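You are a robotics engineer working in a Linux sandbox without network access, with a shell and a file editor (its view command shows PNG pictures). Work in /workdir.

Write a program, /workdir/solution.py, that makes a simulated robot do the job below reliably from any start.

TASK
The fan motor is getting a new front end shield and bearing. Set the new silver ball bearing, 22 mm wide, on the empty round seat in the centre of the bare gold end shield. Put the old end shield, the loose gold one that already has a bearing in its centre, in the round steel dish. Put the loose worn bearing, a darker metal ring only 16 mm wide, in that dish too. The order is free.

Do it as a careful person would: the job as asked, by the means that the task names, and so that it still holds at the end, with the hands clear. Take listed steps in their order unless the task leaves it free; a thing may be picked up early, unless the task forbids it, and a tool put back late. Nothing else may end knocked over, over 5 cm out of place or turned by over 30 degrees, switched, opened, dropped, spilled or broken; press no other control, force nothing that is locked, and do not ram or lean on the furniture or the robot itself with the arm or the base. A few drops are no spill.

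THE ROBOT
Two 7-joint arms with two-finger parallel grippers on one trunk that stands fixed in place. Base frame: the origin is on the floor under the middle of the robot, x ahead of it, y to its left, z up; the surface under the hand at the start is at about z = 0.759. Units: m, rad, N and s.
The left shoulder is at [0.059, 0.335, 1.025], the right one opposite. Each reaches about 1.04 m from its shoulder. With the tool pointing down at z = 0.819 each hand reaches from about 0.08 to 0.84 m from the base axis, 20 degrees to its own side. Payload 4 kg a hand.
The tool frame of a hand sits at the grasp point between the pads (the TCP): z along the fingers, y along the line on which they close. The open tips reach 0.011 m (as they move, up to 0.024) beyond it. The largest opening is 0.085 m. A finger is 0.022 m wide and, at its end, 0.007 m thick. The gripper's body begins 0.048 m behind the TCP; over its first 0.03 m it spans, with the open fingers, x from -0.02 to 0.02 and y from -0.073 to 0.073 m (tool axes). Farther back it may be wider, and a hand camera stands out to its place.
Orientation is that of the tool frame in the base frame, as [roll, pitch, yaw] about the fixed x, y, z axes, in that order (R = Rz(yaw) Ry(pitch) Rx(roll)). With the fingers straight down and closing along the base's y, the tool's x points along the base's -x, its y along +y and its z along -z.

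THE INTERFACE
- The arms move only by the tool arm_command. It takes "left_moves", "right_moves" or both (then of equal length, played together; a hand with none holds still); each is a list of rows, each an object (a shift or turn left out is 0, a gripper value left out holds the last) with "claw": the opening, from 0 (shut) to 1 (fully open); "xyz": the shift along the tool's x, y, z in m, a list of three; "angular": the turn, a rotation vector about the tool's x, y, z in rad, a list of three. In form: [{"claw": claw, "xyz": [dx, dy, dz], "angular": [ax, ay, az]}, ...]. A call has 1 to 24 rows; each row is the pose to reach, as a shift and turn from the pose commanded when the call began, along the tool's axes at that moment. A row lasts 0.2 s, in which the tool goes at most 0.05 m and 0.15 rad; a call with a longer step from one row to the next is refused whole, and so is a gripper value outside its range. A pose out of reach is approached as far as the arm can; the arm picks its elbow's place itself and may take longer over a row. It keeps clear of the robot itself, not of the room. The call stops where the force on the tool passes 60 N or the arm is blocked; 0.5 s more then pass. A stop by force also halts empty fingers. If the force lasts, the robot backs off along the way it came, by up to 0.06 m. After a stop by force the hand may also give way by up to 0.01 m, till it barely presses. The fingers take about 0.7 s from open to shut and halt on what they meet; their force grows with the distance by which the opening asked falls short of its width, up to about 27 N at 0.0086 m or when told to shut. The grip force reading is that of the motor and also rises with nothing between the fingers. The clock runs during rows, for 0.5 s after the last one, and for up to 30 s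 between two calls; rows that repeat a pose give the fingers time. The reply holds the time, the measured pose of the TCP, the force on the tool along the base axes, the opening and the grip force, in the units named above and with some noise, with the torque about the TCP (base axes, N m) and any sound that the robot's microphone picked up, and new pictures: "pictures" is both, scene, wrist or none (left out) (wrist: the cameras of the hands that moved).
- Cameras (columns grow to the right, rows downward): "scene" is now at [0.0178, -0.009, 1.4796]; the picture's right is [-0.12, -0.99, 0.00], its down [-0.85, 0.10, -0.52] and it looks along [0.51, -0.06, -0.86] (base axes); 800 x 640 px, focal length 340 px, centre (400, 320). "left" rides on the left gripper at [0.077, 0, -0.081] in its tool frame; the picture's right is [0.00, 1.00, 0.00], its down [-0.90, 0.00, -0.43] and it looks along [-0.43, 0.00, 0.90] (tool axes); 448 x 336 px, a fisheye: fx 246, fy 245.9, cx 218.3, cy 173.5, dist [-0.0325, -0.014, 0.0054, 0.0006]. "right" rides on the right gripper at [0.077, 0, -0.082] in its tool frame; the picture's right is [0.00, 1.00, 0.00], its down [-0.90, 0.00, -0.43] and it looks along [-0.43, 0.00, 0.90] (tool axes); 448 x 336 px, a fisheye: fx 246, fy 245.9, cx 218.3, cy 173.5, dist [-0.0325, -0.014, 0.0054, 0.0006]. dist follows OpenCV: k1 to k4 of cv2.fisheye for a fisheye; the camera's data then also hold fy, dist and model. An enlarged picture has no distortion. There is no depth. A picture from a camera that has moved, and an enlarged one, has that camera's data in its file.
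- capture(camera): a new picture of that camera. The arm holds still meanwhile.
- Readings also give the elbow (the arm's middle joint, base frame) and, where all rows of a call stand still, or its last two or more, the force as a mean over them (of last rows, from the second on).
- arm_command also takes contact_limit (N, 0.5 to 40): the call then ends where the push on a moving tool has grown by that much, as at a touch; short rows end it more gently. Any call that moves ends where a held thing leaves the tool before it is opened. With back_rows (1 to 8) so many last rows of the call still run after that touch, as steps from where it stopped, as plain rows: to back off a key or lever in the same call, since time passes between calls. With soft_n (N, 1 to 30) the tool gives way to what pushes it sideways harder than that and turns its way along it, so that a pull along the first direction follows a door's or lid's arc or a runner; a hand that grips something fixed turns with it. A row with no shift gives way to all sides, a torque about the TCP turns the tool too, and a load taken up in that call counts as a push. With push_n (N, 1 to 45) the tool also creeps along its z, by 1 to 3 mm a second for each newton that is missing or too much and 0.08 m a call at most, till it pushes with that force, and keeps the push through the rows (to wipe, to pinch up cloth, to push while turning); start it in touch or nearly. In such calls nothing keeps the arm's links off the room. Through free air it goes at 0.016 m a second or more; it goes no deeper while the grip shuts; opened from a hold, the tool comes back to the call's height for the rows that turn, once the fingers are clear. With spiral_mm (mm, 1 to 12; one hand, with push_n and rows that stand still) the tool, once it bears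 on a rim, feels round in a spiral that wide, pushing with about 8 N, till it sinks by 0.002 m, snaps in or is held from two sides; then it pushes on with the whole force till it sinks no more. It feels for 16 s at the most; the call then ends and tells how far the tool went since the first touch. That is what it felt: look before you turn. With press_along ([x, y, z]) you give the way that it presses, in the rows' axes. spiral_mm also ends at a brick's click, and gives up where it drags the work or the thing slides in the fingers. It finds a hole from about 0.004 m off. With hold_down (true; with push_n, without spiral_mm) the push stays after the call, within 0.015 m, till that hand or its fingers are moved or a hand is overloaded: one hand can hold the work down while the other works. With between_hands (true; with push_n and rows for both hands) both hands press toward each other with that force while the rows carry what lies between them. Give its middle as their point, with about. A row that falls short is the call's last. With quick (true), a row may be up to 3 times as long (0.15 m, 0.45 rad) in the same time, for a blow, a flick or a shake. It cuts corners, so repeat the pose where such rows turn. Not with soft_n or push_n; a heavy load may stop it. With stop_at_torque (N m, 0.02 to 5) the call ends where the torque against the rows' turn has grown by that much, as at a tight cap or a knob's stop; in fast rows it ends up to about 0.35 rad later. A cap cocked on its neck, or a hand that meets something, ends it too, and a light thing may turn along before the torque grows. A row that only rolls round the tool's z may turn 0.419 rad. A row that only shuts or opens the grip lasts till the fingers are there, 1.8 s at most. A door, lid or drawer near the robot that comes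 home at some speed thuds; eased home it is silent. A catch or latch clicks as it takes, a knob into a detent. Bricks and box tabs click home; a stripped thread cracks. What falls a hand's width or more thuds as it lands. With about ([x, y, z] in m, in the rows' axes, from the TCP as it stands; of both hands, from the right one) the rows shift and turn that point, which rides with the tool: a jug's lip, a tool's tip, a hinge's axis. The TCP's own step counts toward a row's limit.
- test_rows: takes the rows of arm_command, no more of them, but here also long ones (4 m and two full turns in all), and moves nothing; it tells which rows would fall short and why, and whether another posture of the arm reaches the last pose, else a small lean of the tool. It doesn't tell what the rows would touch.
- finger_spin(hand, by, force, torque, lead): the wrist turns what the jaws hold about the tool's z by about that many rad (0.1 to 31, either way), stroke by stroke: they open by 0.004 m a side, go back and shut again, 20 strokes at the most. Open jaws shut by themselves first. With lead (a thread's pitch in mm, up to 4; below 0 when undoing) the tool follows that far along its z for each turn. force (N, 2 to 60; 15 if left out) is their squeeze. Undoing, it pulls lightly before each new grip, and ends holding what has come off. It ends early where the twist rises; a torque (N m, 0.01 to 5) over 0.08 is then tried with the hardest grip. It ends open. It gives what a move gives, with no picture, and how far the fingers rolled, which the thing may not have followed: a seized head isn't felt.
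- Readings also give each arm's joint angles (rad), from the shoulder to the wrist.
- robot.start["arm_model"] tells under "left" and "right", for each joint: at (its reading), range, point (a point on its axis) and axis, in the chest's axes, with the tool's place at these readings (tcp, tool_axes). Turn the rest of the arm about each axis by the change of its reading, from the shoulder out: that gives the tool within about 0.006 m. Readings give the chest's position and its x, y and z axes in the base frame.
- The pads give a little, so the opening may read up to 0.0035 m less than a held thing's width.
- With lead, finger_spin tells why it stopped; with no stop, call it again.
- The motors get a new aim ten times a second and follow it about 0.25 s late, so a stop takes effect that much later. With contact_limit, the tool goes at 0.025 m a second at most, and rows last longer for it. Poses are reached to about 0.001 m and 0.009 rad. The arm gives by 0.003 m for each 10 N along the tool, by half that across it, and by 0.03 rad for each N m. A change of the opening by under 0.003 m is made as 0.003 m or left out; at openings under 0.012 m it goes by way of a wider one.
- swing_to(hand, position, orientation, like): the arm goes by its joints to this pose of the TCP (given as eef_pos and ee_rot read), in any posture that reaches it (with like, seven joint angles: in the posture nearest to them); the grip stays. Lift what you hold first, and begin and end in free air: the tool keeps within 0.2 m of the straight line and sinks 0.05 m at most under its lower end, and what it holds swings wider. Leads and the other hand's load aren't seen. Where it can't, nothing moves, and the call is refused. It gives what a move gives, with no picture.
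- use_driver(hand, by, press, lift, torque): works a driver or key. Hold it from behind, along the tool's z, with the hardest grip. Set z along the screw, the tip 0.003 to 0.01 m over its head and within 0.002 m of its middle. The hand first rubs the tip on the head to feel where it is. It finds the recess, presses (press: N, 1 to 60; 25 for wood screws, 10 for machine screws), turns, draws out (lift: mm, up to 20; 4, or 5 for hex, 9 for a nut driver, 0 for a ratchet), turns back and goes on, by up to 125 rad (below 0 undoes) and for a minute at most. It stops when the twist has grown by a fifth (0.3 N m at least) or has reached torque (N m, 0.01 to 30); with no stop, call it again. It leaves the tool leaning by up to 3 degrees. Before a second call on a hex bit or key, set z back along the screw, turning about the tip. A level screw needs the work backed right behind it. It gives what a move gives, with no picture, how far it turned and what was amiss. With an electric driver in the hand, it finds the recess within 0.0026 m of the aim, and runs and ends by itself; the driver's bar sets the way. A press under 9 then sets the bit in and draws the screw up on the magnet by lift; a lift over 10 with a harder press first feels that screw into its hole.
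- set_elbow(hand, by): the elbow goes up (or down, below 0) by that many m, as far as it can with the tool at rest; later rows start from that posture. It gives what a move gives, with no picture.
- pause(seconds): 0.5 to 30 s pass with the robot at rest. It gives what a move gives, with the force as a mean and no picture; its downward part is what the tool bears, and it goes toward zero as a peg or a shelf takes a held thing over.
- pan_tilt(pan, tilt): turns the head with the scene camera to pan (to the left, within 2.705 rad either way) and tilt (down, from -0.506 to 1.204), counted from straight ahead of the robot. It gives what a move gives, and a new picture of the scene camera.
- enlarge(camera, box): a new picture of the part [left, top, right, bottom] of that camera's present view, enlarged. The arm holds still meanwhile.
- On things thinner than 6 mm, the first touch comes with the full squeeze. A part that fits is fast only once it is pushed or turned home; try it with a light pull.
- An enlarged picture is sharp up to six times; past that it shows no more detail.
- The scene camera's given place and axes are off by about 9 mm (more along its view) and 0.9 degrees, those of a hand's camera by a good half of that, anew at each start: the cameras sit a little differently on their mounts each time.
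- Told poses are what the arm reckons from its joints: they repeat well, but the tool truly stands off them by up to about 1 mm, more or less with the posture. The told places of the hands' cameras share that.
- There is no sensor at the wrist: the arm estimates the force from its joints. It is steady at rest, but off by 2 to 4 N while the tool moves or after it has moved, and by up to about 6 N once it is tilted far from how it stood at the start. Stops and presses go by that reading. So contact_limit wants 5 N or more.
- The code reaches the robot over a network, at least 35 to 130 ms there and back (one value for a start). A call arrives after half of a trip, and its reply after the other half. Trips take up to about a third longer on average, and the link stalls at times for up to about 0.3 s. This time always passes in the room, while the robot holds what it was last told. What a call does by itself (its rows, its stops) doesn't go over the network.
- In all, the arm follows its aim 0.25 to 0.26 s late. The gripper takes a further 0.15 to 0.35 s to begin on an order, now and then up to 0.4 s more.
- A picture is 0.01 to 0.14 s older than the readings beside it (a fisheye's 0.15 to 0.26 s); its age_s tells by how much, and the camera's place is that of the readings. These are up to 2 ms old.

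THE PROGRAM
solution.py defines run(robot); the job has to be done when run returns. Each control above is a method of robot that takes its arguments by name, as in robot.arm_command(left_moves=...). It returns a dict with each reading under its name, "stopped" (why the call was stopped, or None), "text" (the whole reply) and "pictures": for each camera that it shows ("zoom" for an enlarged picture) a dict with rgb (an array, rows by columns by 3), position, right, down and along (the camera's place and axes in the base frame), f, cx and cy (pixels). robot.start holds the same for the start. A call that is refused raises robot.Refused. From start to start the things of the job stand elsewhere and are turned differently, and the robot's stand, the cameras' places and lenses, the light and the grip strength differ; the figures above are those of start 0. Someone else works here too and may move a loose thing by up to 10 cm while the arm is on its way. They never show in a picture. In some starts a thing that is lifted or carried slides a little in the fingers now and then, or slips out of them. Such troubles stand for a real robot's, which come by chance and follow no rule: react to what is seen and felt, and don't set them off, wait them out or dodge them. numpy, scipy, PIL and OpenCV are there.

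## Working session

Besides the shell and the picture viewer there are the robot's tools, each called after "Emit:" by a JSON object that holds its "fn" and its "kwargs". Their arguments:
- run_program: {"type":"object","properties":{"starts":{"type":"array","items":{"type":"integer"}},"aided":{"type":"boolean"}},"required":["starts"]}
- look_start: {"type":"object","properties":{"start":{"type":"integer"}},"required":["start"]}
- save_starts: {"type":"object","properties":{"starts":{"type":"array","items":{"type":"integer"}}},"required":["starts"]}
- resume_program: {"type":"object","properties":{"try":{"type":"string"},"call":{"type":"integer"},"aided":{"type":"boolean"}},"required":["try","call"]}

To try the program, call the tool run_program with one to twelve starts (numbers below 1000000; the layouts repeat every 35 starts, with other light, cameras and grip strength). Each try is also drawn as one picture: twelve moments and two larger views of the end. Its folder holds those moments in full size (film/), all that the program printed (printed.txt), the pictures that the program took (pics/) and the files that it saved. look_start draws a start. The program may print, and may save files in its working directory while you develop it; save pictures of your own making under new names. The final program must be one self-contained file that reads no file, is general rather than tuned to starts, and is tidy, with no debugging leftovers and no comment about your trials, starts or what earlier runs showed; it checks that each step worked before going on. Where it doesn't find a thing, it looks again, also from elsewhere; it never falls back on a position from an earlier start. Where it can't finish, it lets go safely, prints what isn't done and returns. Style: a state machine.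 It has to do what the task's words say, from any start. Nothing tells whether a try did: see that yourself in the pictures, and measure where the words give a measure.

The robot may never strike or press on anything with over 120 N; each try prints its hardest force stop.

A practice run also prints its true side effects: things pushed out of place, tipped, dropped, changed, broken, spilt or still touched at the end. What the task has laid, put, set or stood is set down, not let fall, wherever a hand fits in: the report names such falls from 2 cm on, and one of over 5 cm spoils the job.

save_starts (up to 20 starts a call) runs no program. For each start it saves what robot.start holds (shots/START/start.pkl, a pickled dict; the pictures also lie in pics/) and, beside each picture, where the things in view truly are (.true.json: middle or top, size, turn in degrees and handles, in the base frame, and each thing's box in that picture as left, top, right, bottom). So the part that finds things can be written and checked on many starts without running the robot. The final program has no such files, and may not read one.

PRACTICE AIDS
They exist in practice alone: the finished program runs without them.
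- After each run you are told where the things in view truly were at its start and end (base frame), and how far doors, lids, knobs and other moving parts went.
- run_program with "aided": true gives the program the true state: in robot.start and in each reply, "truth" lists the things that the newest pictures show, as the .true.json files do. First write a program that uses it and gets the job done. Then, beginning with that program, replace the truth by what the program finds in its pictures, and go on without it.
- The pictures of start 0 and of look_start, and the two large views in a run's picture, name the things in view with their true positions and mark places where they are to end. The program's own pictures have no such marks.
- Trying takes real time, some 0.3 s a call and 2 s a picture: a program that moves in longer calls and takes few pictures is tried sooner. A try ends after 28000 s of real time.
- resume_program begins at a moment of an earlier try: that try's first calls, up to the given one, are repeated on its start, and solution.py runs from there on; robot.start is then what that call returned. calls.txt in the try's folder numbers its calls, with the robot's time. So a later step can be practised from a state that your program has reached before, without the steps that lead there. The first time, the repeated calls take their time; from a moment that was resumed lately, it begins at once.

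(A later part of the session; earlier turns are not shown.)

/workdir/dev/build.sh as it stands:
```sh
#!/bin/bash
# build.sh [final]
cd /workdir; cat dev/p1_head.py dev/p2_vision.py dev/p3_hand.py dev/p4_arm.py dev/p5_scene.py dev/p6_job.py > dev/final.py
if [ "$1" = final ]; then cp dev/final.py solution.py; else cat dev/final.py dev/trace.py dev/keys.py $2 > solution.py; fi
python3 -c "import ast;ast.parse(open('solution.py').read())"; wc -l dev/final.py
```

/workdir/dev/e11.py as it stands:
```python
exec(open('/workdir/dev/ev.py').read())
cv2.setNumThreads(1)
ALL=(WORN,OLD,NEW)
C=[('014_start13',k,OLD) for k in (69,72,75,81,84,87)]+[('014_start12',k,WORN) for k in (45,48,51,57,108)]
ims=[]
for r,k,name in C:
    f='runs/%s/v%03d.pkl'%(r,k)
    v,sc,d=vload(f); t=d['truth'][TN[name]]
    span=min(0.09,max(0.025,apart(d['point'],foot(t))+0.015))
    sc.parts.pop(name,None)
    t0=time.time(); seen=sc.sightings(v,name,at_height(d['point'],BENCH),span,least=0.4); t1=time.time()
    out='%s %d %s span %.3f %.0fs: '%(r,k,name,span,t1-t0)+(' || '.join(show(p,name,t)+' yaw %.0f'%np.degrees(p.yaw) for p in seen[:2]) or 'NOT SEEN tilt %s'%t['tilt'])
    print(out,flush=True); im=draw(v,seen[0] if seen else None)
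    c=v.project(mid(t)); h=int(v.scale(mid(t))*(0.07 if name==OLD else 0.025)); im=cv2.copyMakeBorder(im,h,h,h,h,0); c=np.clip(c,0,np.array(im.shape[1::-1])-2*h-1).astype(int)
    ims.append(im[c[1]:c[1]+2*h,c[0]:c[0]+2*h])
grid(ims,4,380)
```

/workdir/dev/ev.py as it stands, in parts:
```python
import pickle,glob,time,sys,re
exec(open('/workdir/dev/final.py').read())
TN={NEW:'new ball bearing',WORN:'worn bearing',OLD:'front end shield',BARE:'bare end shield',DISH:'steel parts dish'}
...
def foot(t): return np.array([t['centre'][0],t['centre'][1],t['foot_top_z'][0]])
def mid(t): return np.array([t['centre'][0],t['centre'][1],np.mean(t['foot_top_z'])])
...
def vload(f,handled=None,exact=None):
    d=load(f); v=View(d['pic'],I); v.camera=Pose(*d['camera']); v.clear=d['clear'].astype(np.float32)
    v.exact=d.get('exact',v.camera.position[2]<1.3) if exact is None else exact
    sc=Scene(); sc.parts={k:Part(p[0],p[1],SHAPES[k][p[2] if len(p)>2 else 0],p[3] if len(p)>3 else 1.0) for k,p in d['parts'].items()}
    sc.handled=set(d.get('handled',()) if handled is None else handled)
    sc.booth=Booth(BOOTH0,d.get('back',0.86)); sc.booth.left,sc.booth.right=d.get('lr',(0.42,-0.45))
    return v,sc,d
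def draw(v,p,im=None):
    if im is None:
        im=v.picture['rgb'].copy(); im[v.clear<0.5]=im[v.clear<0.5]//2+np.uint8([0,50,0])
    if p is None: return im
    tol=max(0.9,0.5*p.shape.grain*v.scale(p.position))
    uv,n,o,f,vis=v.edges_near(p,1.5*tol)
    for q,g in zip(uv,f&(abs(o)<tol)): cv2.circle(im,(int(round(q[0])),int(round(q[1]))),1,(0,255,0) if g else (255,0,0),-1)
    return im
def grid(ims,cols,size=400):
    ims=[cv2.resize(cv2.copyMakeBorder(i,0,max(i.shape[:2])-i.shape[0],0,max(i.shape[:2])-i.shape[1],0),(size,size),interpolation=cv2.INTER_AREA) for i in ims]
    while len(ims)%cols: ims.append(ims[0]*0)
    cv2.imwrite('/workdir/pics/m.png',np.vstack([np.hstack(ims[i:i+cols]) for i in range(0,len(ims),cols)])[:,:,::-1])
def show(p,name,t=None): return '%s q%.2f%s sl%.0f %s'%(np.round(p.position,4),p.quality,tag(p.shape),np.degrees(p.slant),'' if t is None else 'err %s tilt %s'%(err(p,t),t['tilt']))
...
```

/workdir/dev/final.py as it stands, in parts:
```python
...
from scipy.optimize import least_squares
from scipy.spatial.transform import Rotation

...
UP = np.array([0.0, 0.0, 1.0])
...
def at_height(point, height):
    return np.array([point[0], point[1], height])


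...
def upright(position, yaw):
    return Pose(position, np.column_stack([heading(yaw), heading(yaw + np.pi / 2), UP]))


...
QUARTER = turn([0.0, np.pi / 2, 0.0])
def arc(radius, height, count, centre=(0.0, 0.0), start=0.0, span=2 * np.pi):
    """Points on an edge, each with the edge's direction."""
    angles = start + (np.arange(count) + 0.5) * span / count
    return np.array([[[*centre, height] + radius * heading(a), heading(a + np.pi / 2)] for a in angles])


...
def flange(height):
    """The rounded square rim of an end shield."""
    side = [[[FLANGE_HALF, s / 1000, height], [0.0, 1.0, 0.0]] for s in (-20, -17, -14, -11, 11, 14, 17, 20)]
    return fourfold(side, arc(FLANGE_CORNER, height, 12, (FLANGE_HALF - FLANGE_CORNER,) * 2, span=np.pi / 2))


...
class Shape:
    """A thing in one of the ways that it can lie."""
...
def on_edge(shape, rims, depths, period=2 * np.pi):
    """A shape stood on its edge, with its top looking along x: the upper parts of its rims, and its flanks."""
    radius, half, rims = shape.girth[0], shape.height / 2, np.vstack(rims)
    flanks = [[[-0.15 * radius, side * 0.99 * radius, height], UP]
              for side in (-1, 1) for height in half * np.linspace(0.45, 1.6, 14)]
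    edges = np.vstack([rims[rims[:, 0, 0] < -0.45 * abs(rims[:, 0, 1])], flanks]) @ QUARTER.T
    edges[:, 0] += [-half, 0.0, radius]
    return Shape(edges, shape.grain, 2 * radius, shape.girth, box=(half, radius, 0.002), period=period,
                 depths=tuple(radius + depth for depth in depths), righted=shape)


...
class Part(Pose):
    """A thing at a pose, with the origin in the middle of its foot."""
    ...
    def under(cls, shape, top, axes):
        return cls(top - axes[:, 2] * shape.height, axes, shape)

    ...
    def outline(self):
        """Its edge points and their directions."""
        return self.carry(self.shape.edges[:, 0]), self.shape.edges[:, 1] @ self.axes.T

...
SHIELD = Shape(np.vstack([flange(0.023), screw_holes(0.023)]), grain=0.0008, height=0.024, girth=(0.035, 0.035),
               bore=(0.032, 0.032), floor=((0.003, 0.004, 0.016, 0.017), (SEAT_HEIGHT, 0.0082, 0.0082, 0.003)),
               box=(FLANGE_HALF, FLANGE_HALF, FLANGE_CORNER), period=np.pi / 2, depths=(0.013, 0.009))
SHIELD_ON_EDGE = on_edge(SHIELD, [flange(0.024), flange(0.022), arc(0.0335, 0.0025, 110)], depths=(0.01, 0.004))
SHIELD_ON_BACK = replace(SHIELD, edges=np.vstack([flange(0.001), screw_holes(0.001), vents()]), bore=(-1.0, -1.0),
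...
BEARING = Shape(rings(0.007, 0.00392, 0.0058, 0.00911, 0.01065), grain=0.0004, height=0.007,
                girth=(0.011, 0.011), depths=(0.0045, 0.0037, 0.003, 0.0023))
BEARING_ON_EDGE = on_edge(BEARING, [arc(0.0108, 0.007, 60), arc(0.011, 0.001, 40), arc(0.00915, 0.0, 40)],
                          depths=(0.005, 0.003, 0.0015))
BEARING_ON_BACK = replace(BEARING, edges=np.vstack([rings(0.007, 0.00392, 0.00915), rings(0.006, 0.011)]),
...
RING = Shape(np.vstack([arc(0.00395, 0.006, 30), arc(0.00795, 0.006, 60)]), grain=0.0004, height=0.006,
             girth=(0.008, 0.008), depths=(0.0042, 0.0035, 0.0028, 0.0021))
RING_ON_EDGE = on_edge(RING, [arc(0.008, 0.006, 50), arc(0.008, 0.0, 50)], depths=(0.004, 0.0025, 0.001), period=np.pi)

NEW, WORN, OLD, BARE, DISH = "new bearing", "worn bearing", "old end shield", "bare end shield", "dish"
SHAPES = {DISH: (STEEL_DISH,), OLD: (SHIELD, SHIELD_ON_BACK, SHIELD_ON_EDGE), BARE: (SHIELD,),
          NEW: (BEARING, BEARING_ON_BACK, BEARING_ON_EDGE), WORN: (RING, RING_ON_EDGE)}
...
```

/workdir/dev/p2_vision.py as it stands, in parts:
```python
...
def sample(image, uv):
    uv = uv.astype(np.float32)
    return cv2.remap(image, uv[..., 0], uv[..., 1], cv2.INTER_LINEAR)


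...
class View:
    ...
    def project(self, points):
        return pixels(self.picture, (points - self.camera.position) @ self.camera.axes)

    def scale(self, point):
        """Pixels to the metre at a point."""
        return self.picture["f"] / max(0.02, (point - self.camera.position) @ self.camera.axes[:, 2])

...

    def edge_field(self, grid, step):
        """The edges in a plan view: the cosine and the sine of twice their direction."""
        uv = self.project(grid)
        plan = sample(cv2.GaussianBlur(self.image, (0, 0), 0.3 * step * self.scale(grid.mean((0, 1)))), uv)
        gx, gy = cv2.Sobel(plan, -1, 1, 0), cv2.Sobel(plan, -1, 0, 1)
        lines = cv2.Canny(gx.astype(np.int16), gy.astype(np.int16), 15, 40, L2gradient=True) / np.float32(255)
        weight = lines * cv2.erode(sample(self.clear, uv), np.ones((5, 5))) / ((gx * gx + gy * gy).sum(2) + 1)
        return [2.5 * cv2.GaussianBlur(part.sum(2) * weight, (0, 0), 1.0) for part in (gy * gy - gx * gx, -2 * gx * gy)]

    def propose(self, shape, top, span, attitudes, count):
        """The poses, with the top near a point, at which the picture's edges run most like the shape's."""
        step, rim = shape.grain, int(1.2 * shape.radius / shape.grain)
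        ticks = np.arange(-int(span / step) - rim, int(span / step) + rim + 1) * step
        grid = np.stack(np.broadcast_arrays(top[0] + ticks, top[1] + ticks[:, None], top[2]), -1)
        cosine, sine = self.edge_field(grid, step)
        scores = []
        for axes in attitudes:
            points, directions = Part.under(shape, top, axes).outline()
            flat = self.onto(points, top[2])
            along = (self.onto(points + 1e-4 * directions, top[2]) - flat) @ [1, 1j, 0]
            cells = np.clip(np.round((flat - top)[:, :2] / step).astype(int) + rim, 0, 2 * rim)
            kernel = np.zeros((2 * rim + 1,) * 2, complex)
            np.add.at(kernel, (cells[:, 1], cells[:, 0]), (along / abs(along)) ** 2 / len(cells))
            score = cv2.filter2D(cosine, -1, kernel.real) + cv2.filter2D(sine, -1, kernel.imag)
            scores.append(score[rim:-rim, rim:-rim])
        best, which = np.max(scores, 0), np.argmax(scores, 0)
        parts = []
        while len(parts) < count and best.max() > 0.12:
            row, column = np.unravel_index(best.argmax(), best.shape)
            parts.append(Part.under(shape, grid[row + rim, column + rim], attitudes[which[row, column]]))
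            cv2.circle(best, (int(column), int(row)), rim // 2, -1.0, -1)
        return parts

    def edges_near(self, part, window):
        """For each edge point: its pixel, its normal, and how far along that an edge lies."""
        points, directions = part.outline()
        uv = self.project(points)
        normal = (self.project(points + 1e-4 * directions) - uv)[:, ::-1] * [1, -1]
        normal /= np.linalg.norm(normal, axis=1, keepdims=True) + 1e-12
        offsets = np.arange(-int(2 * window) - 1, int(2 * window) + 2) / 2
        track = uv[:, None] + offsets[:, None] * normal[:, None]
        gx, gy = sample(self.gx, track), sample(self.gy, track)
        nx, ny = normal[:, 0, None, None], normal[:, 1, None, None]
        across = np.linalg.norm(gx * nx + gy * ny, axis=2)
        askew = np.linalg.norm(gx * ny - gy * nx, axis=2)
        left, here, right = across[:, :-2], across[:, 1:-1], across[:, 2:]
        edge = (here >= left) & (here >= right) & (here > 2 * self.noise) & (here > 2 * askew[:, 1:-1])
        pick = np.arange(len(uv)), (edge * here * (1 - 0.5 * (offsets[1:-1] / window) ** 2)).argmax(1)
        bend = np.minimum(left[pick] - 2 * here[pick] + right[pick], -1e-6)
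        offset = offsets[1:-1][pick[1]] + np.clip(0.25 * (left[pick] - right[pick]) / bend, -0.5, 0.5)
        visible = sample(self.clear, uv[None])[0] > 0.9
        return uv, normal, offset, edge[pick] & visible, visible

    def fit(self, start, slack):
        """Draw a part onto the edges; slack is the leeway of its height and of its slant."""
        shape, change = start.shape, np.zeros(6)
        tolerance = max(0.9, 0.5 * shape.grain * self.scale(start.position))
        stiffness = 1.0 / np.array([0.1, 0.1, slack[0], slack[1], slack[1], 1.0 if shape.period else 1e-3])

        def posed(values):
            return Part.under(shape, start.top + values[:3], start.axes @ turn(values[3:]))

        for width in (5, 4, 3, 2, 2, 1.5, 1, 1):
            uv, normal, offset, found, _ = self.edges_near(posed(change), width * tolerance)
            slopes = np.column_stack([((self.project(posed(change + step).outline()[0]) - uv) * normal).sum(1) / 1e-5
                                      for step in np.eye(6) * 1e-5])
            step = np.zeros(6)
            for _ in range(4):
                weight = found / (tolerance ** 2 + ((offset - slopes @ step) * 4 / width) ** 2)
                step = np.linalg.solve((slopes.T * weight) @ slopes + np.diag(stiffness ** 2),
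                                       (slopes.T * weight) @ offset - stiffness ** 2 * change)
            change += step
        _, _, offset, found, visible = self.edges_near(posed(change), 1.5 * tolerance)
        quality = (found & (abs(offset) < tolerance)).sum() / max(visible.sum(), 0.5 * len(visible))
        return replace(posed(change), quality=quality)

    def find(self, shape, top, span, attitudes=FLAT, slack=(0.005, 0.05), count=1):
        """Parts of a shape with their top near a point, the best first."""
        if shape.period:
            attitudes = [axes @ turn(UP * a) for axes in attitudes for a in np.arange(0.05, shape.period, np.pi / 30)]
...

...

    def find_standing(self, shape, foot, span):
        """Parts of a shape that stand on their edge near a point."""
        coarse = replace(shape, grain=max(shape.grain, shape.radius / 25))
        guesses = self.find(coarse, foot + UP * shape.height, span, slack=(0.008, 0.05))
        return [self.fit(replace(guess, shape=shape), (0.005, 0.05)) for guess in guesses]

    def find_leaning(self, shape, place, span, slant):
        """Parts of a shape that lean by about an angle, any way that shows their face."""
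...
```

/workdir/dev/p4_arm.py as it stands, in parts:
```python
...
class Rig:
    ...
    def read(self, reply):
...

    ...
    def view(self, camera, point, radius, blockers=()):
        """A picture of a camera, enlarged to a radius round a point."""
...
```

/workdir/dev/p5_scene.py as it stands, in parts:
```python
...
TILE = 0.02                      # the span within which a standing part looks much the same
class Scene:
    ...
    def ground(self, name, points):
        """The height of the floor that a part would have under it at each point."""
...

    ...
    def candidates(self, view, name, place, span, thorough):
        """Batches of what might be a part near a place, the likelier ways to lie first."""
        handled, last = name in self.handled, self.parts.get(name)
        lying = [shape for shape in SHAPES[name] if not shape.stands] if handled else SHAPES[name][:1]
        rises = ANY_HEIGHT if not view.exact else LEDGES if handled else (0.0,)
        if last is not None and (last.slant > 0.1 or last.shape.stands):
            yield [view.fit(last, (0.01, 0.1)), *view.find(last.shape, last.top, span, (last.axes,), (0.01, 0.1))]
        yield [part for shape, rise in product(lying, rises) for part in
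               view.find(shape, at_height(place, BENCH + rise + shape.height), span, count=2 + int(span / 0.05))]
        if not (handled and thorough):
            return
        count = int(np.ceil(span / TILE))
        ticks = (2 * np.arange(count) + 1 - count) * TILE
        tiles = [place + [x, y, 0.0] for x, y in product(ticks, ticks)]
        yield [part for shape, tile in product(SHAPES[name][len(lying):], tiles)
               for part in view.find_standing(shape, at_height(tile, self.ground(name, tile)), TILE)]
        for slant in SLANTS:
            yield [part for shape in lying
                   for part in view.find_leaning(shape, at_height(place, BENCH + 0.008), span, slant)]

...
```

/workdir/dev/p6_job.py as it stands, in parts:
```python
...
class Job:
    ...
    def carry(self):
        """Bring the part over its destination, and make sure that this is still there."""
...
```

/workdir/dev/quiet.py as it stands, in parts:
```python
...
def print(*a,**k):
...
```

View /workdir/pics/m.png

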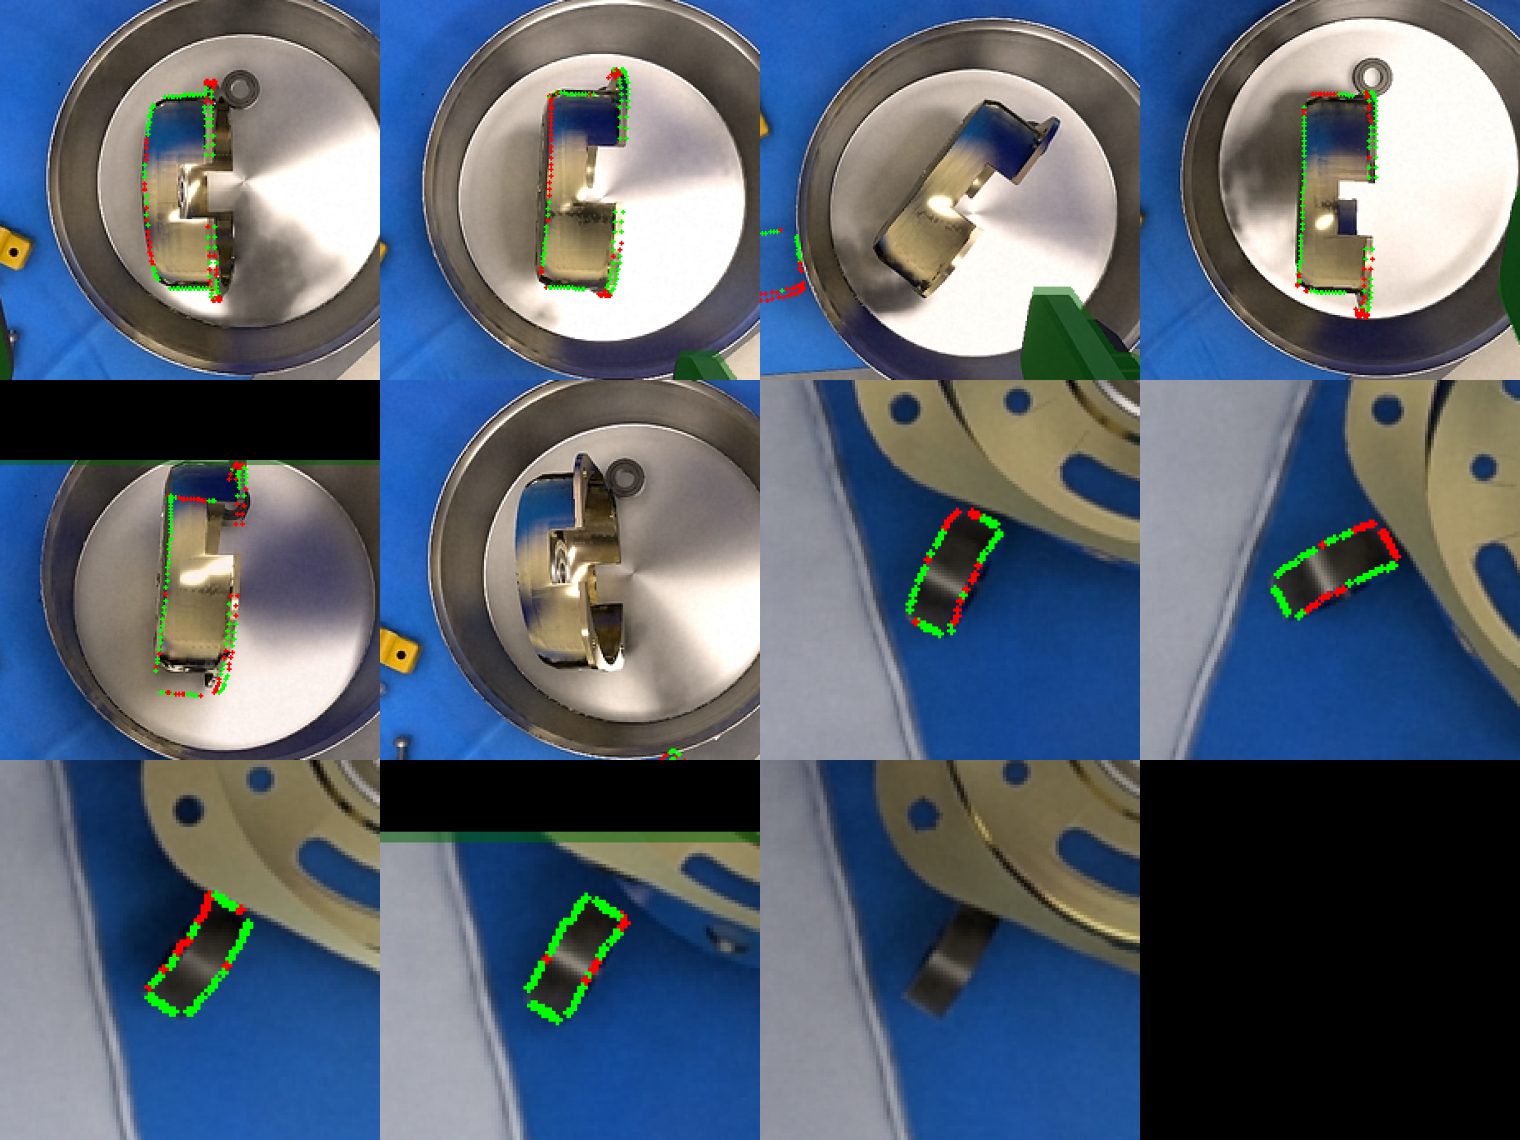

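```bash
cd /workdir && cat > dev/ed.py <<'E'
def sub(path, old, new):
    s=open(path).read()
    assert s.count(old)==1, (path, old, s.count(old))
    open(path,'w').write(s.replace(old,new))
P1,P2,P3,P4,P5,P6=['/workdir/dev/'+n+'.py' for n in 'p1_head p2_vision p3_hand p4_arm p5_scene p6_job'.split()]
E
python3 - <<'E'
exec(open('dev/ed.py').read())
sub(P1,'from scipy.spatial.transform','from scipy.spatial import ConvexHull\nfrom scipy.spatial.transform')
sub(P1,'''    """A shape stood on its edge, with its top looking along x: the upper parts of its rims, and its flanks."""
    radius, half, rims = shape.girth[0], shape.height / 2, np.vstack(rims)
    flanks = [[[-0.15 * radius, side * 0.99 * radius, height], UP]
              for side in (-1, 1) for height in half * np.linspace(0.45, 1.6, 14)]
    edges = np.vstack([rims[rims[:, 0, 0] < -0.45 * abs(rims[:, 0, 1])], flanks]) @ QUARTER.T
''','''    """A shape stood on its edge, with its top looking along x; any of its rims and flanks may be its silhouette."""
    radius, half = shape.girth[0], shape.height / 2
    flanks = [[point + UP * half * share, UP] for point in arc(radius, 0.0, 24)[:, 0]
              for share in np.linspace(0.4, 1.6, 8)]
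    edges = np.vstack([*(arc(*rim, 60) for rim in rims), flanks]) @ QUARTER.T
''')
sub(P1,'on_edge(SHIELD, [flange(0.024), flange(0.022), arc(0.0335, 0.0025, 110)], depths=(0.01, 0.004))',
 'on_edge(SHIELD, [(0.0352, 0.024), (0.0342, 0.0025), (0.03, 0.0008)], depths=(0.01, 0.004))')
sub(P1,'''on_edge(BEARING, [arc(0.0108, 0.007, 60), arc(0.011, 0.001, 40), arc(0.00915, 0.0, 40)],
                          depths=(0.005, 0.003, 0.0015))''','''on_edge(BEARING, [(0.0109, 0.007), (0.011, 0.001), (0.00915, 0.0)], depths=(0.005, 0.003, 0.0015))''')
sub(P1,'on_edge(RING, [arc(0.008, 0.006, 50), arc(0.008, 0.0, 50)]','on_edge(RING, [(0.008, 0.006), (0.008, 0.0)]')
sub(P2,'''    def edge_field(self''','''    def telling(self, part):
        """Which of a part's edge points count: all, or those of its silhouette if it stands on its edge."""
        uv = self.project(part.outline()[0])
        if not part.shape.stands:
            return np.ones(len(uv), bool)
        sides = ConvexHull(uv, qhull_options="QJ").equations
        return (uv @ sides[:, :2].T + sides[:, 2]).max(1) > -0.2

    def edge_field(self''')
sub(P2,'''            points, directions = Part.under(shape, top, axes).outline()
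''','''            part = Part.under(shape, top, axes)
            points, directions = np.array(part.outline())[:, self.telling(part)]
''')
sub(P2,'''        visible = sample(self.clear, uv[None])[0] > 0.9
''','''        visible = (sample(self.clear, uv[None])[0] > 0.9) & self.telling(part)
''')
sub(P2,'''        _, _, offset, found, visible = self.edges_near(posed(change), 1.5 * tolerance)
        quality = (found & (abs(offset) < tolerance)).sum() / max(visible.sum(), 0.5 * len(visible))
        return replace(posed(change), quality=quality)
''','''        part = posed(change)
        _, _, offset, found, visible = self.edges_near(part, 1.5 * tolerance)
        quality = (found & (abs(offset) < tolerance)).sum() / max(visible.sum(), 0.5 * self.telling(part).sum())
        return replace(part, quality=quality)
''')
sub('dev/ev.py',"for q,g in zip(uv,f&(abs(o)<tol)):","for q,g in zip(uv[v.telling(p)],(f&(abs(o)<tol))[v.telling(p)]):")
E
dev/build.sh dev; python3 dev/e11.py
```

```text
1286 dev/final.py
014_start13 69 old end shield span 0.034 9s: [ 0.622  -0.1554  0.7745] q0.69E sl4 err [-0.4 -0.3  0.4] tilt 87 yaw -131
014_start13 72 old end shield span 0.055 13s: [ 0.6241 -0.1533  0.774 ] q0.44E sl0 err [ 0.1 -0.3 -0. ] tilt 87 yaw -130
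014_start13 75 old end shield span 0.055 12s: [ 0.5696 -0.1481  0.774 ] q0.41E sl0 err [-54.4   4.9  -0. ] tilt 87 yaw -18 || [ 0.6237 -0.1537  0.774 ] q0.41E sl0 err [-0.3 -0.7 -0. ] tilt 87 yaw -130
014_start13 81 old end shield span 0.066 15s: [ 0.6203 -0.157   0.7862] q0.71E sl7 err [-0.9 -0.8 11.9] tilt 87 yaw -131
014_start13 84 old end shield span 0.090 21s: [ 0.5578 -0.0101  0.759 ] q0.63E sl4 err [-63.9 142.9 -15.1] tilt 87 yaw 0 || [ 0.5584 -0.0641  0.7539] q0.62E sl4 err [-63.3  88.9 -20.2] tilt 87 yaw -180
014_start13 87 old end shield span 0.066 15s: [ 0.6223 -0.1547  0.7736] q0.66E sl4 err [-0.  -0.1 -0.5] tilt 87 yaw -132 || [ 0.5321 -0.2285  0.7594] q0.60E sl9 err [-86.7 -75.5 -15. ] tilt 87 yaw 0
014_start12 45 worn bearing span 0.047 4s: [0.8253 0.023  0.762 ] q0.46E sl3 err [  9.6 -68.7   2. ] tilt 90 yaw 54 || [0.8057 0.0339 0.76  ] q0.44E sl0 err [-10.3 -58.1  -0. ] tilt 90 yaw 49
014_start12 48 worn bearing span 0.047 4s: [0.8073 0.0313 0.762 ] q0.51E sl4 err [ -8.3 -60.3   2. ] tilt 90 yaw 51 || [0.7245 0.0292 0.7628] q0.49E sl5 err [-90.8 -62.7   2.7] tilt 90 yaw 2
014_start12 51 worn bearing span 0.060 6s: [0.869  0.2087 0.7561] q0.60E sl4 err [ 52.4 116.6  -3.9] tilt 90 yaw 7 || [0.881  0.1976 0.7614] q0.55E sl3 err [ 64.7 105.6   1.4] tilt 90 yaw 7
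014_start12 57 worn bearing span 0.090 9s: [0.8172 0.092  0.7563] q0.50E sl5 err [ 0.7 -0.5 -3.7] tilt 90 yaw 45 || [0.6573 0.1021 0.76  ] q0.46E sl0 err [-158.7   10.1    0. ] tilt 90 yaw 89
014_start12 108 worn bearing span 0.049 4s: [0.9033 0.1235 0.758 ] q0.60E sl2 err [87.2 31.6 -2. ] tilt 90 yaw 124 || [0.8988 0.0957 0.7604] q0.57E sl2 err [82.8  3.4  0.4] tilt 90 yaw 87
```

View /workdir/pics/m.png

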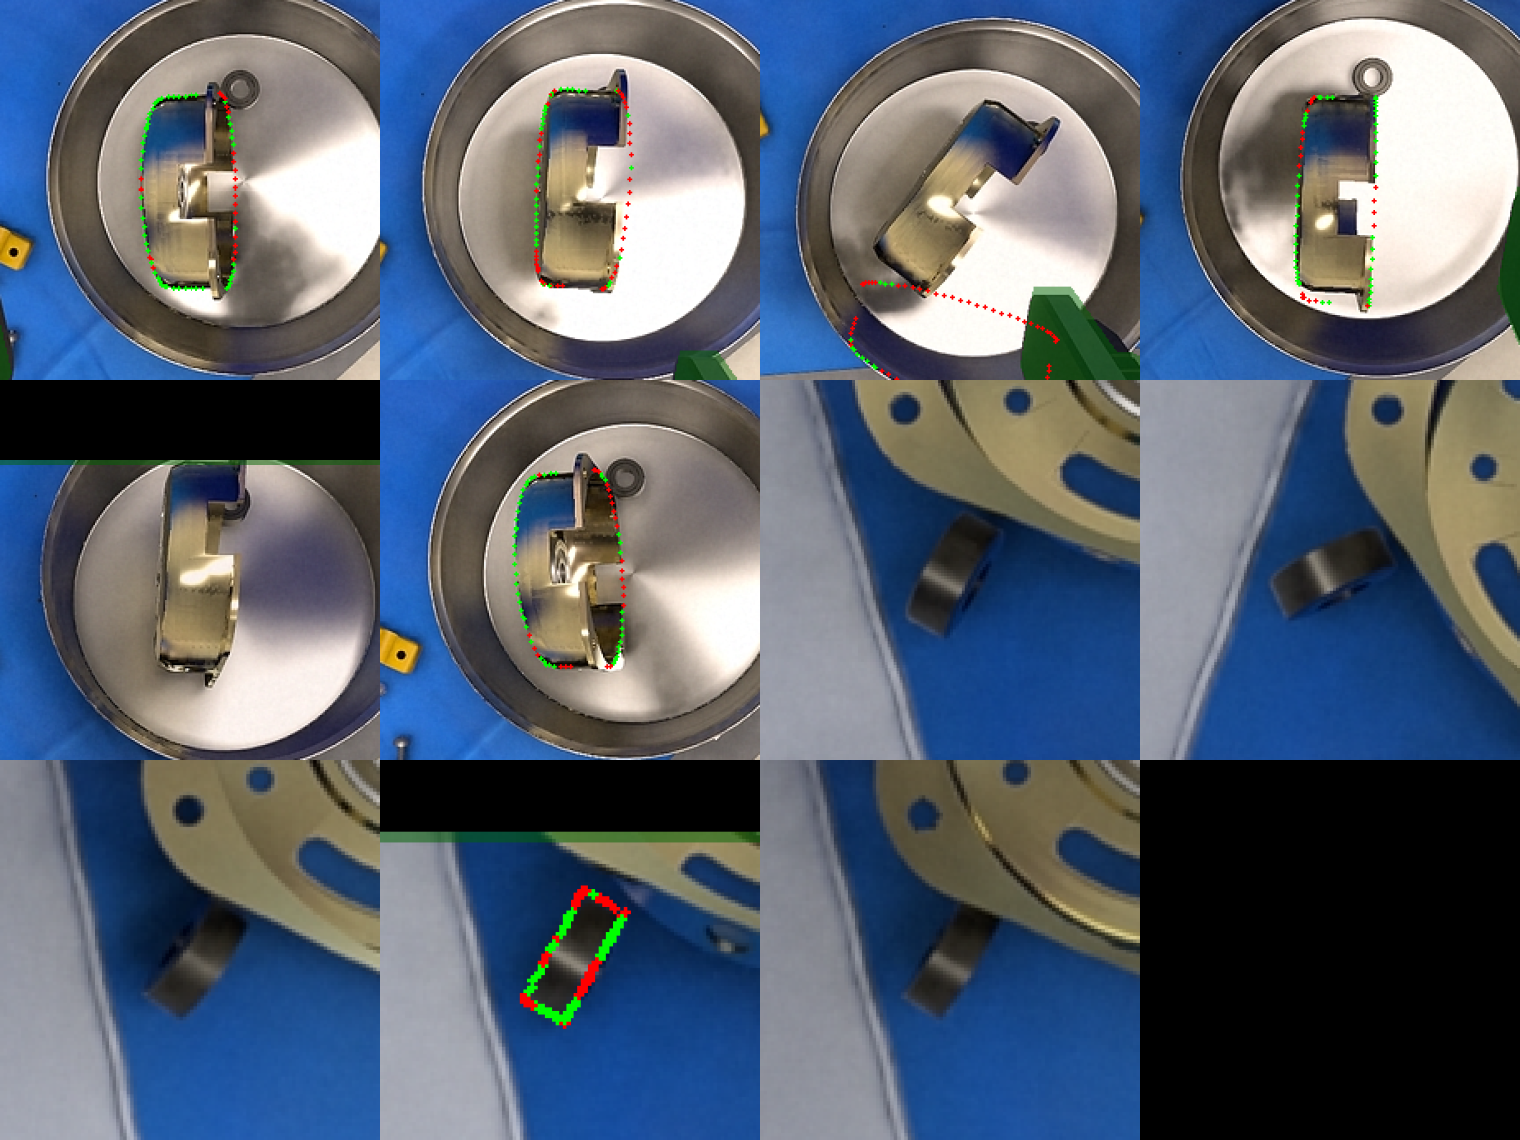

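```bash
cd /workdir && python3 - <<'E'
exec(open('dev/ed.py').read())
sub(P1,'from scipy.spatial import ConvexHull\n','')
sub(P1,'''    """A shape stood on its edge, with its top looking along x; any of its rims and flanks may be its silhouette."""
    radius, half = shape.girth[0], shape.height / 2
    flanks = [[point + UP * half * share, UP] for point in arc(radius, 0.0, 24)[:, 0]
              for share in np.linspace(0.4, 1.6, 8)]
    edges = np.vstack([*(arc(*rim, 60) for rim in rims), flanks]) @ QUARTER.T
''','''    """A shape stood on its edge, with its top looking along x: the upper parts of its rims, and its flanks."""
    radius, half = shape.girth[0], shape.height / 2
    flanks = [[[-0.1 * radius, side * 0.995 * radius, half * share], UP]
              for side in (-1, 1) for share in np.linspace(0.45, 1.6, 14)]
    edges = np.vstack([*(arc(*rim, 24, start=np.pi - 1.1, span=2.2) for rim in rims), flanks]) @ QUARTER.T
''')
sub(P1,'[(0.0352, 0.024), (0.0342, 0.0025), (0.03, 0.0008)]','[(0.037, 0.024), (0.037, 0.022), (0.0335, 0.0025)]')
sub(P2,'''    def telling(self, part):
        """Which of a part's edge points count: all, or those of its silhouette if it stands on its edge."""
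        uv = self.project(part.outline()[0])
        if not part.shape.stands:
            return np.ones(len(uv), bool)
        sides = ConvexHull(uv, qhull_options="QJ").equations
        return (uv @ sides[:, :2].T + sides[:, 2]).max(1) > -0.2

''','')
sub(P2,'''            part = Part.under(shape, top, axes)
            points, directions = np.array(part.outline())[:, self.telling(part)]
''','''            points, directions = Part.under(shape, top, axes).outline()
''')
sub(P2,'''        visible = (sample(self.clear, uv[None])[0] > 0.9) & self.telling(part)
''','''        visible = sample(self.clear, uv[None])[0] > 0.9
''')
sub(P2,'''        part = posed(change)
        _, _, offset, found, visible = self.edges_near(part, 1.5 * tolerance)
        quality = (found & (abs(offset) < tolerance)).sum() / max(visible.sum(), 0.5 * self.telling(part).sum())
        return replace(part, quality=quality)
''','''        _, _, offset, found, visible = self.edges_near(posed(change), 1.5 * tolerance)
        quality = (found & (abs(offset) < tolerance)).sum() / max(visible.sum(), 0.5 * len(visible))
        return replace(posed(change), quality=quality)
''')
sub('dev/ev.py',"for q,g in zip(uv[v.telling(p)],(f&(abs(o)<tol))[v.telling(p)]):","for q,g in zip(uv,f&(abs(o)<tol)):")
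E
dev/build.sh dev
cat > dev/e12.py <<'E'
exec(open('/workdir/dev/ev.py').read())
C=[('014_start13',k,OLD) for k in (69,72,75,81,84,87)]+[('014_start12',k,WORN) for k in (45,48,51,57,108)]
ims=[]
def mantle(v,p):
    h,r=p.shape.box[:2]
    pts=np.array([[x*h,y*r,r+r*np.sqrt(1-y*y)] for x in (-0.5,0,0.3) for y in np.linspace(-0.7,0.7,15)])
    return np.median(sample(v.image,v.project(p.carry(pts))[None])[0],0).round()
for r,k,name in C:
    v,sc,d=vload('runs/%s/v%03d.pkl'%(r,k)); t=d['truth'][TN[name]]
    shape=SHAPES[name][-1]; out=[]
    for yaw in ((-131,49) if name==OLD else (43,)):
        p=Part(foot(t),upright(foot(t),np.radians(yaw)).axes,shape)
        p=v.fit(p,(0.002,0.05)); out.append(p)
    print(r,k,[show(p,name,t) for p in out],mantle(v,out[0]))
    im=draw(v,out[0])
    c=v.project(mid(t)); h=int(v.scale(mid(t))*(0.06 if name==OLD else 0.02)); im=cv2.copyMakeBorder(im,h,h,h,h,0); c=np.clip(c,0,np.array(im.shape[1::-1])-2*h-1).astype(int)
    ims.append(im[c[1]:c[1]+2*h,c[0]:c[0]+2*h])
grid(ims[:6],3,500)
E
python3 dev/e12.py
```

```text
1275 dev/final.py
014_start13 69 ['[ 0.6248 -0.152   0.7743] q0.66E sl0 err [0.8 1.  0.3] tilt 87', '[ 0.6236 -0.1535  0.7746] q0.54E sl0 err [-0.5 -0.5  0.6] tilt 87'] [154. 135. 111.]
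014_start13 72 ['[ 0.6257 -0.1536  0.7764] q0.45E sl3 err [0.9 1.  2.4] tilt 87', '[ 0.6263 -0.1533  0.7767] q0.52E sl3 err [0.6 0.7 2.7] tilt 87'] [132. 122. 100.]
014_start13 75 ['[ 0.6258 -0.1529  0.7765] q0.41E sl3 err [0.7 1.3 2.5] tilt 87', '[ 0.6254 -0.1534  0.7769] q0.55E sl3 err [0.2 0.7 2.8] tilt 87'] [150. 131. 101.]
014_start13 81 ['[ 0.6241 -0.1509  0.774 ] q0.36E sl1 err [ 0.5  1.6 -0. ] tilt 87', '[ 0.6228 -0.1522  0.7739] q0.41E sl1 err [-0.4  0.7 -0.1] tilt 87'] [131. 113.  89.]
014_start13 84 ['[ 0.623  -0.1514  0.7725] q0.51E sl3 err [ 0.5  1.1 -1.6] tilt 87', '[ 0.623  -0.1512  0.7725] q0.39E sl3 err [ 0.4  0.9 -1.5] tilt 87'] [113.  98.  83.]
014_start13 87 ['[ 0.6264 -0.1517  0.7752] q0.51E sl3 err [0.7 1.3 1.1] tilt 87', '[ 0.626  -0.1523  0.7741] q0.49E sl3 err [0.5 0.2 0.1] tilt 87'] [134. 119. 107.]
014_start12 45 ['[0.8161 0.0916 0.7562] q0.83E sl1 err [ 0.2 -0.4 -3.8] tilt 90'] [36. 33. 29.]
014_start12 48 ['[0.8163 0.0916 0.7565] q0.70E sl1 err [ 0.3 -0.4 -3.5] tilt 90'] [39. 37. 33.]
014_start12 51 ['[0.8159 0.0918 0.7573] q0.78E sl1 err [-0.2 -0.3 -2.7] tilt 90'] [43. 41. 37.]
014_start12 57 ['[0.8156 0.0913 0.7568] q0.79E sl1 err [-0.3 -0.6 -3.2] tilt 90'] [37. 36. 32.]
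014_start12 108 ['[0.816  0.0919 0.7568] q0.59E sl0 err [-0.  -0.1 -3.2] tilt 90'] [39. 37. 31.]
```

View /workdir/pics/m.png

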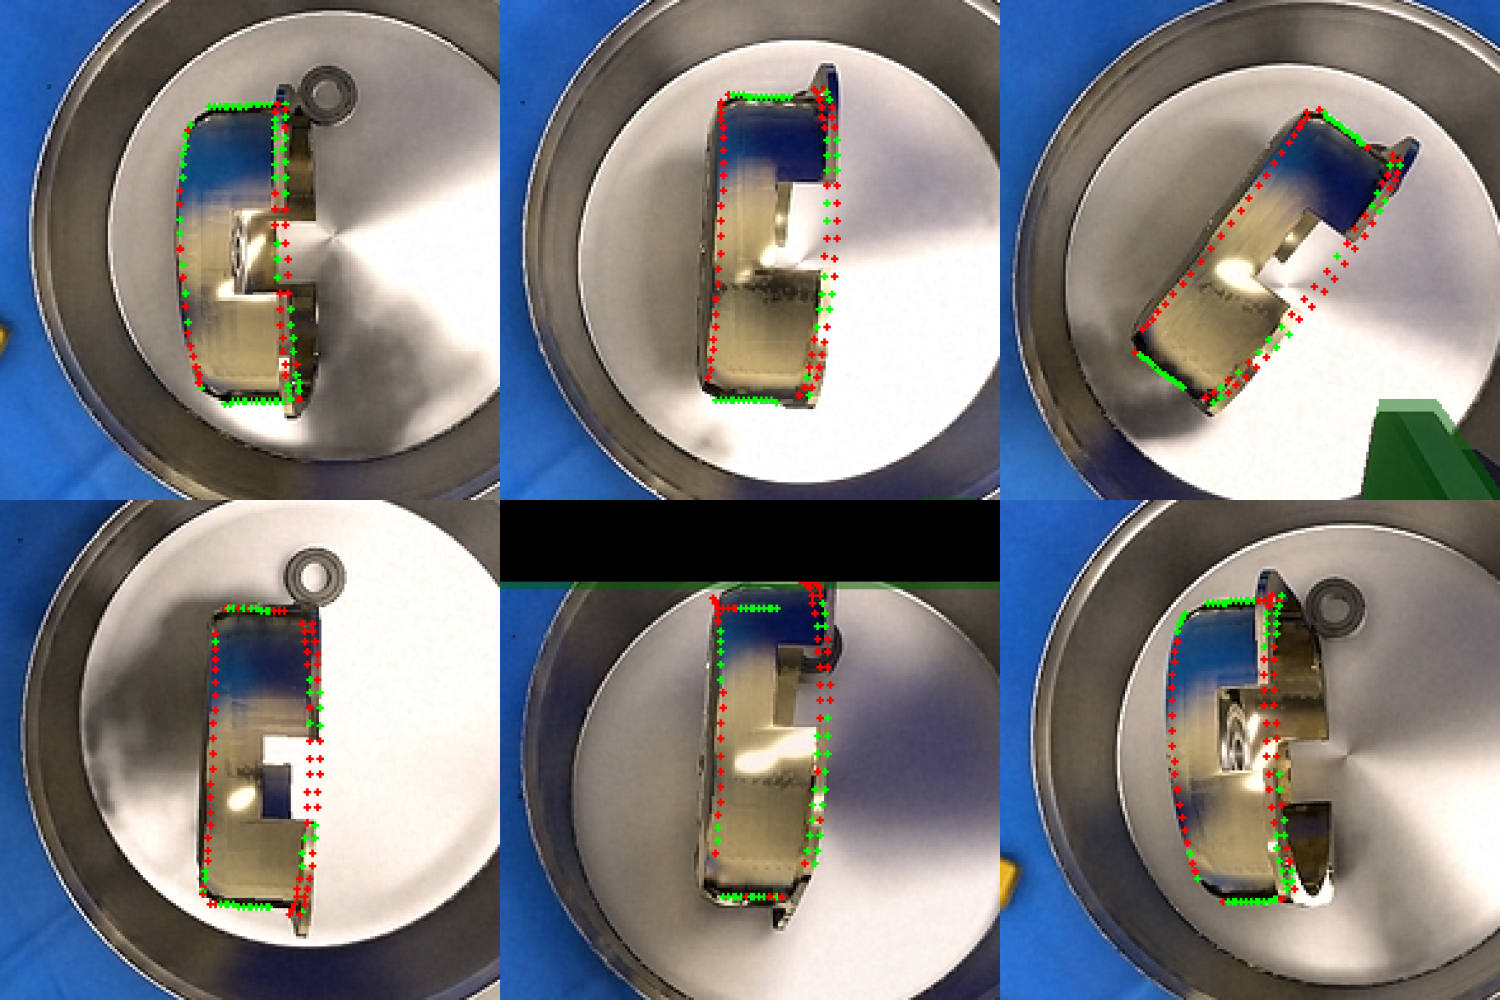

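```bash
cd /workdir && python3 - <<'E'
exec(open('dev/ed.py').read())
sub(P1,'''    radius, half = shape.girth[0], shape.height / 2
    flanks = [[[-0.1 * radius, side * 0.995 * radius, half * share], UP]
              for side in (-1, 1) for share in np.linspace(0.45, 1.6, 14)]
    edges = np.vstack([*(arc(*rim, 24, start=np.pi - 1.1, span=2.2) for rim in rims), flanks]) @ QUARTER.T
    edges[:, 0] += [-half, 0.0, radius]
    return Shape(edges, shape.grain, 2 * radius,''','''    radius, half, rims = shape.girth[0], shape.height / 2, np.vstack(rims)
    flanks = [[[-0.1 * radius, side * 0.99 * radius, half * share], UP]
              for side in (-1, 1) for share in np.linspace(0.45, 1.6, 14)]
    edges = np.vstack([rims[rims[:, 0, 0] < -0.45 * abs(rims[:, 0, 1])], flanks]) @ QUARTER.T
    edges[:, 0] += [-half, 0.0, radius]
    return Shape(edges, radius / 16, 2 * radius,''')
sub(P1,'[(0.037, 0.024), (0.037, 0.022), (0.0335, 0.0025)]','[flange(0.024), flange(0.022), arc(0.034, 0.0015, 110)]')
sub(P1,'''[(0.0109, 0.007), (0.011, 0.001), (0.00915, 0.0)], depths=(0.005, 0.003, 0.0015))''','''[arc(0.0108, 0.007, 60), arc(0.011, 0.001, 40), arc(0.00915, 0.0, 40)],
                          depths=(0.005, 0.003, 0.0015))''')
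sub(P1,'[(0.008, 0.006), (0.008, 0.0)]','[arc(0.0079, 0.0059, 50), arc(0.0079, 0.0001, 50)]')
sub(P2,'''    def find_standing(self, shape, foot, span):
        """Parts of a shape that stand on their edge near a point."""
        coarse = replace(shape, grain=max(shape.grain, shape.radius / 25))
        guesses = self.find(coarse, foot + UP * shape.height, span, slack=(0.008, 0.05))
        return [self.fit(replace(guess, shape=shape), (0.005, 0.05)) for guess in guesses]

''','')
sub(P5,'''        yield [part for shape, tile in product(SHAPES[name][len(lying):], tiles)
               for part in view.find_standing(shape, at_height(tile, self.ground(name, tile)), TILE)]
''','''        yield [part for shape, tile in product(SHAPES[name][len(lying):], tiles) for part in
               view.find(shape, at_height(tile, self.ground(name, tile) + shape.height), TILE, slack=(0.002, 0.03))]
''')
E
dev/build.sh dev; sed -i "s/+' yaw %.0f'%np.degrees(p.yaw) for p in seen\[:2\]/+' yaw %.0f %s'%(np.degrees(p.yaw),mantle(v,p)) for p in seen[:3]/" dev/e11.py; cat >> dev/ev.py <<'E'
def mantle(v,p):
    if not p.shape.stands: return ''
    h,r=p.shape.box[:2]
    pts=np.array([[x*h,y*r,r+r*np.sqrt(1-y*y)] for x in (-0.5,0,0.3) for y in np.linspace(-0.7,0.7,15)])
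    return np.median(sample(v.image,v.project(p.carry(pts))[None])[0],0).round()
E
python3 dev/e11.py
```

```text
1270 dev/final.py
014_start13 69 old end shield span 0.034 8s: [ 0.6248 -0.1521  0.774 ] q0.68E sl0 err [ 0.8  0.9 -0. ] tilt 87 yaw -131 [155. 135. 111.] || [ 0.646  -0.2079  0.774 ] q0.44E sl0 err [ 22.  -54.9  -0. ] tilt 87 yaw 130 [93. 84. 75.]
014_start13 72 old end shield span 0.055 10s: [ 0.625  -0.1515  0.774 ] q0.78E sl0 err [ 1.   1.5 -0. ] tilt 87 yaw -131 [130. 115. 101.]
014_start13 75 old end shield span 0.055 10s: [ 0.6248 -0.1512  0.774 ] q0.75E sl0 err [ 0.8  1.8 -0. ] tilt 87 yaw -131 [141. 125. 100.] || [ 0.6632 -0.1565  0.774 ] q0.44E sl0 err [39.2 -3.5 -0. ] tilt 87 yaw -174 [111. 101.  91.]
014_start13 81 old end shield span 0.066 13s: [ 0.6241 -0.1513  0.774 ] q0.67E sl0 err [ 0.1  1.7 -0. ] tilt 87 yaw -131 [131. 118.  88.] || [ 0.6303 -0.2447  0.76  ] q0.43E sl0 err [  6.3 -91.7 -14. ] tilt 87 yaw -83 [ 38.  81. 148.]
014_start13 84 old end shield span 0.090 18s: [ 0.6239 -0.151   0.774 ] q0.75E sl0 err [-0.1  2.  -0. ] tilt 87 yaw -131 [118. 104.  79.] || [ 0.5423 -0.1345  0.76  ] q0.45E sl0 err [-81.7  18.5 -14. ] tilt 87 yaw 5 [117. 111. 108.] || [ 0.5415 -0.0876  0.76  ] q0.44E sl0 err [-82.5  65.4 -14. ] tilt 87 yaw 0 [123. 117. 114.]
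014_start13 87 old end shield span 0.066 10s: [ 0.6236 -0.1519  0.774 ] q0.77E sl0 err [-0.4  1.1 -0. ] tilt 87 yaw -130 [131. 115. 107.] || [ 0.5418 -0.193   0.76  ] q0.46E sl0 err [-82.2 -40.  -14. ] tilt 87 yaw -2 [124. 118. 115.] || [ 0.6519 -0.1883  0.774 ] q0.46E sl0 err [ 27.9 -35.3  -0. ] tilt 87 yaw 165 [82. 73. 64.]
014_start12 45 worn bearing span 0.047 1s: [0.8158 0.0915 0.76  ] q0.83E sl0 err [-0.2 -0.5 -0. ] tilt 90 yaw 42 [36. 33. 29.]
014_start12 48 worn bearing span 0.047 2s: [0.816  0.0914 0.76  ] q0.69E sl0 err [ 0.  -0.6 -0. ] tilt 90 yaw 42 [39. 37. 33.]
014_start12 51 worn bearing span 0.060 2s: [0.8159 0.092  0.76  ] q0.83E sl0 err [-0.1 -0.   0. ] tilt 90 yaw 41 [43. 41. 37.] || [0.865  0.1531 0.76  ] q0.67E sl0 err [49.  61.1 -0. ] tilt 90 yaw 115 [40. 39. 39.] || [0.8942 0.1597 0.76  ] q0.47E sl0 err [78.2 67.7 -0. ] tilt 90 yaw 116 [76. 77. 81.]
014_start12 57 worn bearing span 0.090 3s: [0.815 0.092 0.76 ] q0.92E sl0 err [-1.  0. -0.] tilt 90 yaw 43 [37. 35. 30.] || [0.721  0.0342 0.76  ] q0.74E sl0 err [-95.  -57.8   0. ] tilt 90 yaw 8 [ 50.  81. 130.] || [0.6637 0.0509 0.76  ] q0.53E sl0 err [-152.3  -41.1    0. ] tilt 90 yaw 57 [234. 224. 176.]
014_start12 108 worn bearing span 0.049 3s: [0.8219 0.0303 0.763 ] q0.62E sl0 err [  5.9 -61.7   3. ] tilt 90 yaw 53 [120. 106.  73.] || [0.8161 0.0918 0.76  ] q0.61E sl0 err [ 0.1 -0.2 -0. ] tilt 90 yaw 42 [39. 37. 31.] || [0.8582 0.0397 0.763 ] q0.55E sl0 err [ 42.2 -52.3   3. ] tilt 90 yaw 145 [ 35.  60. 100.]
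```

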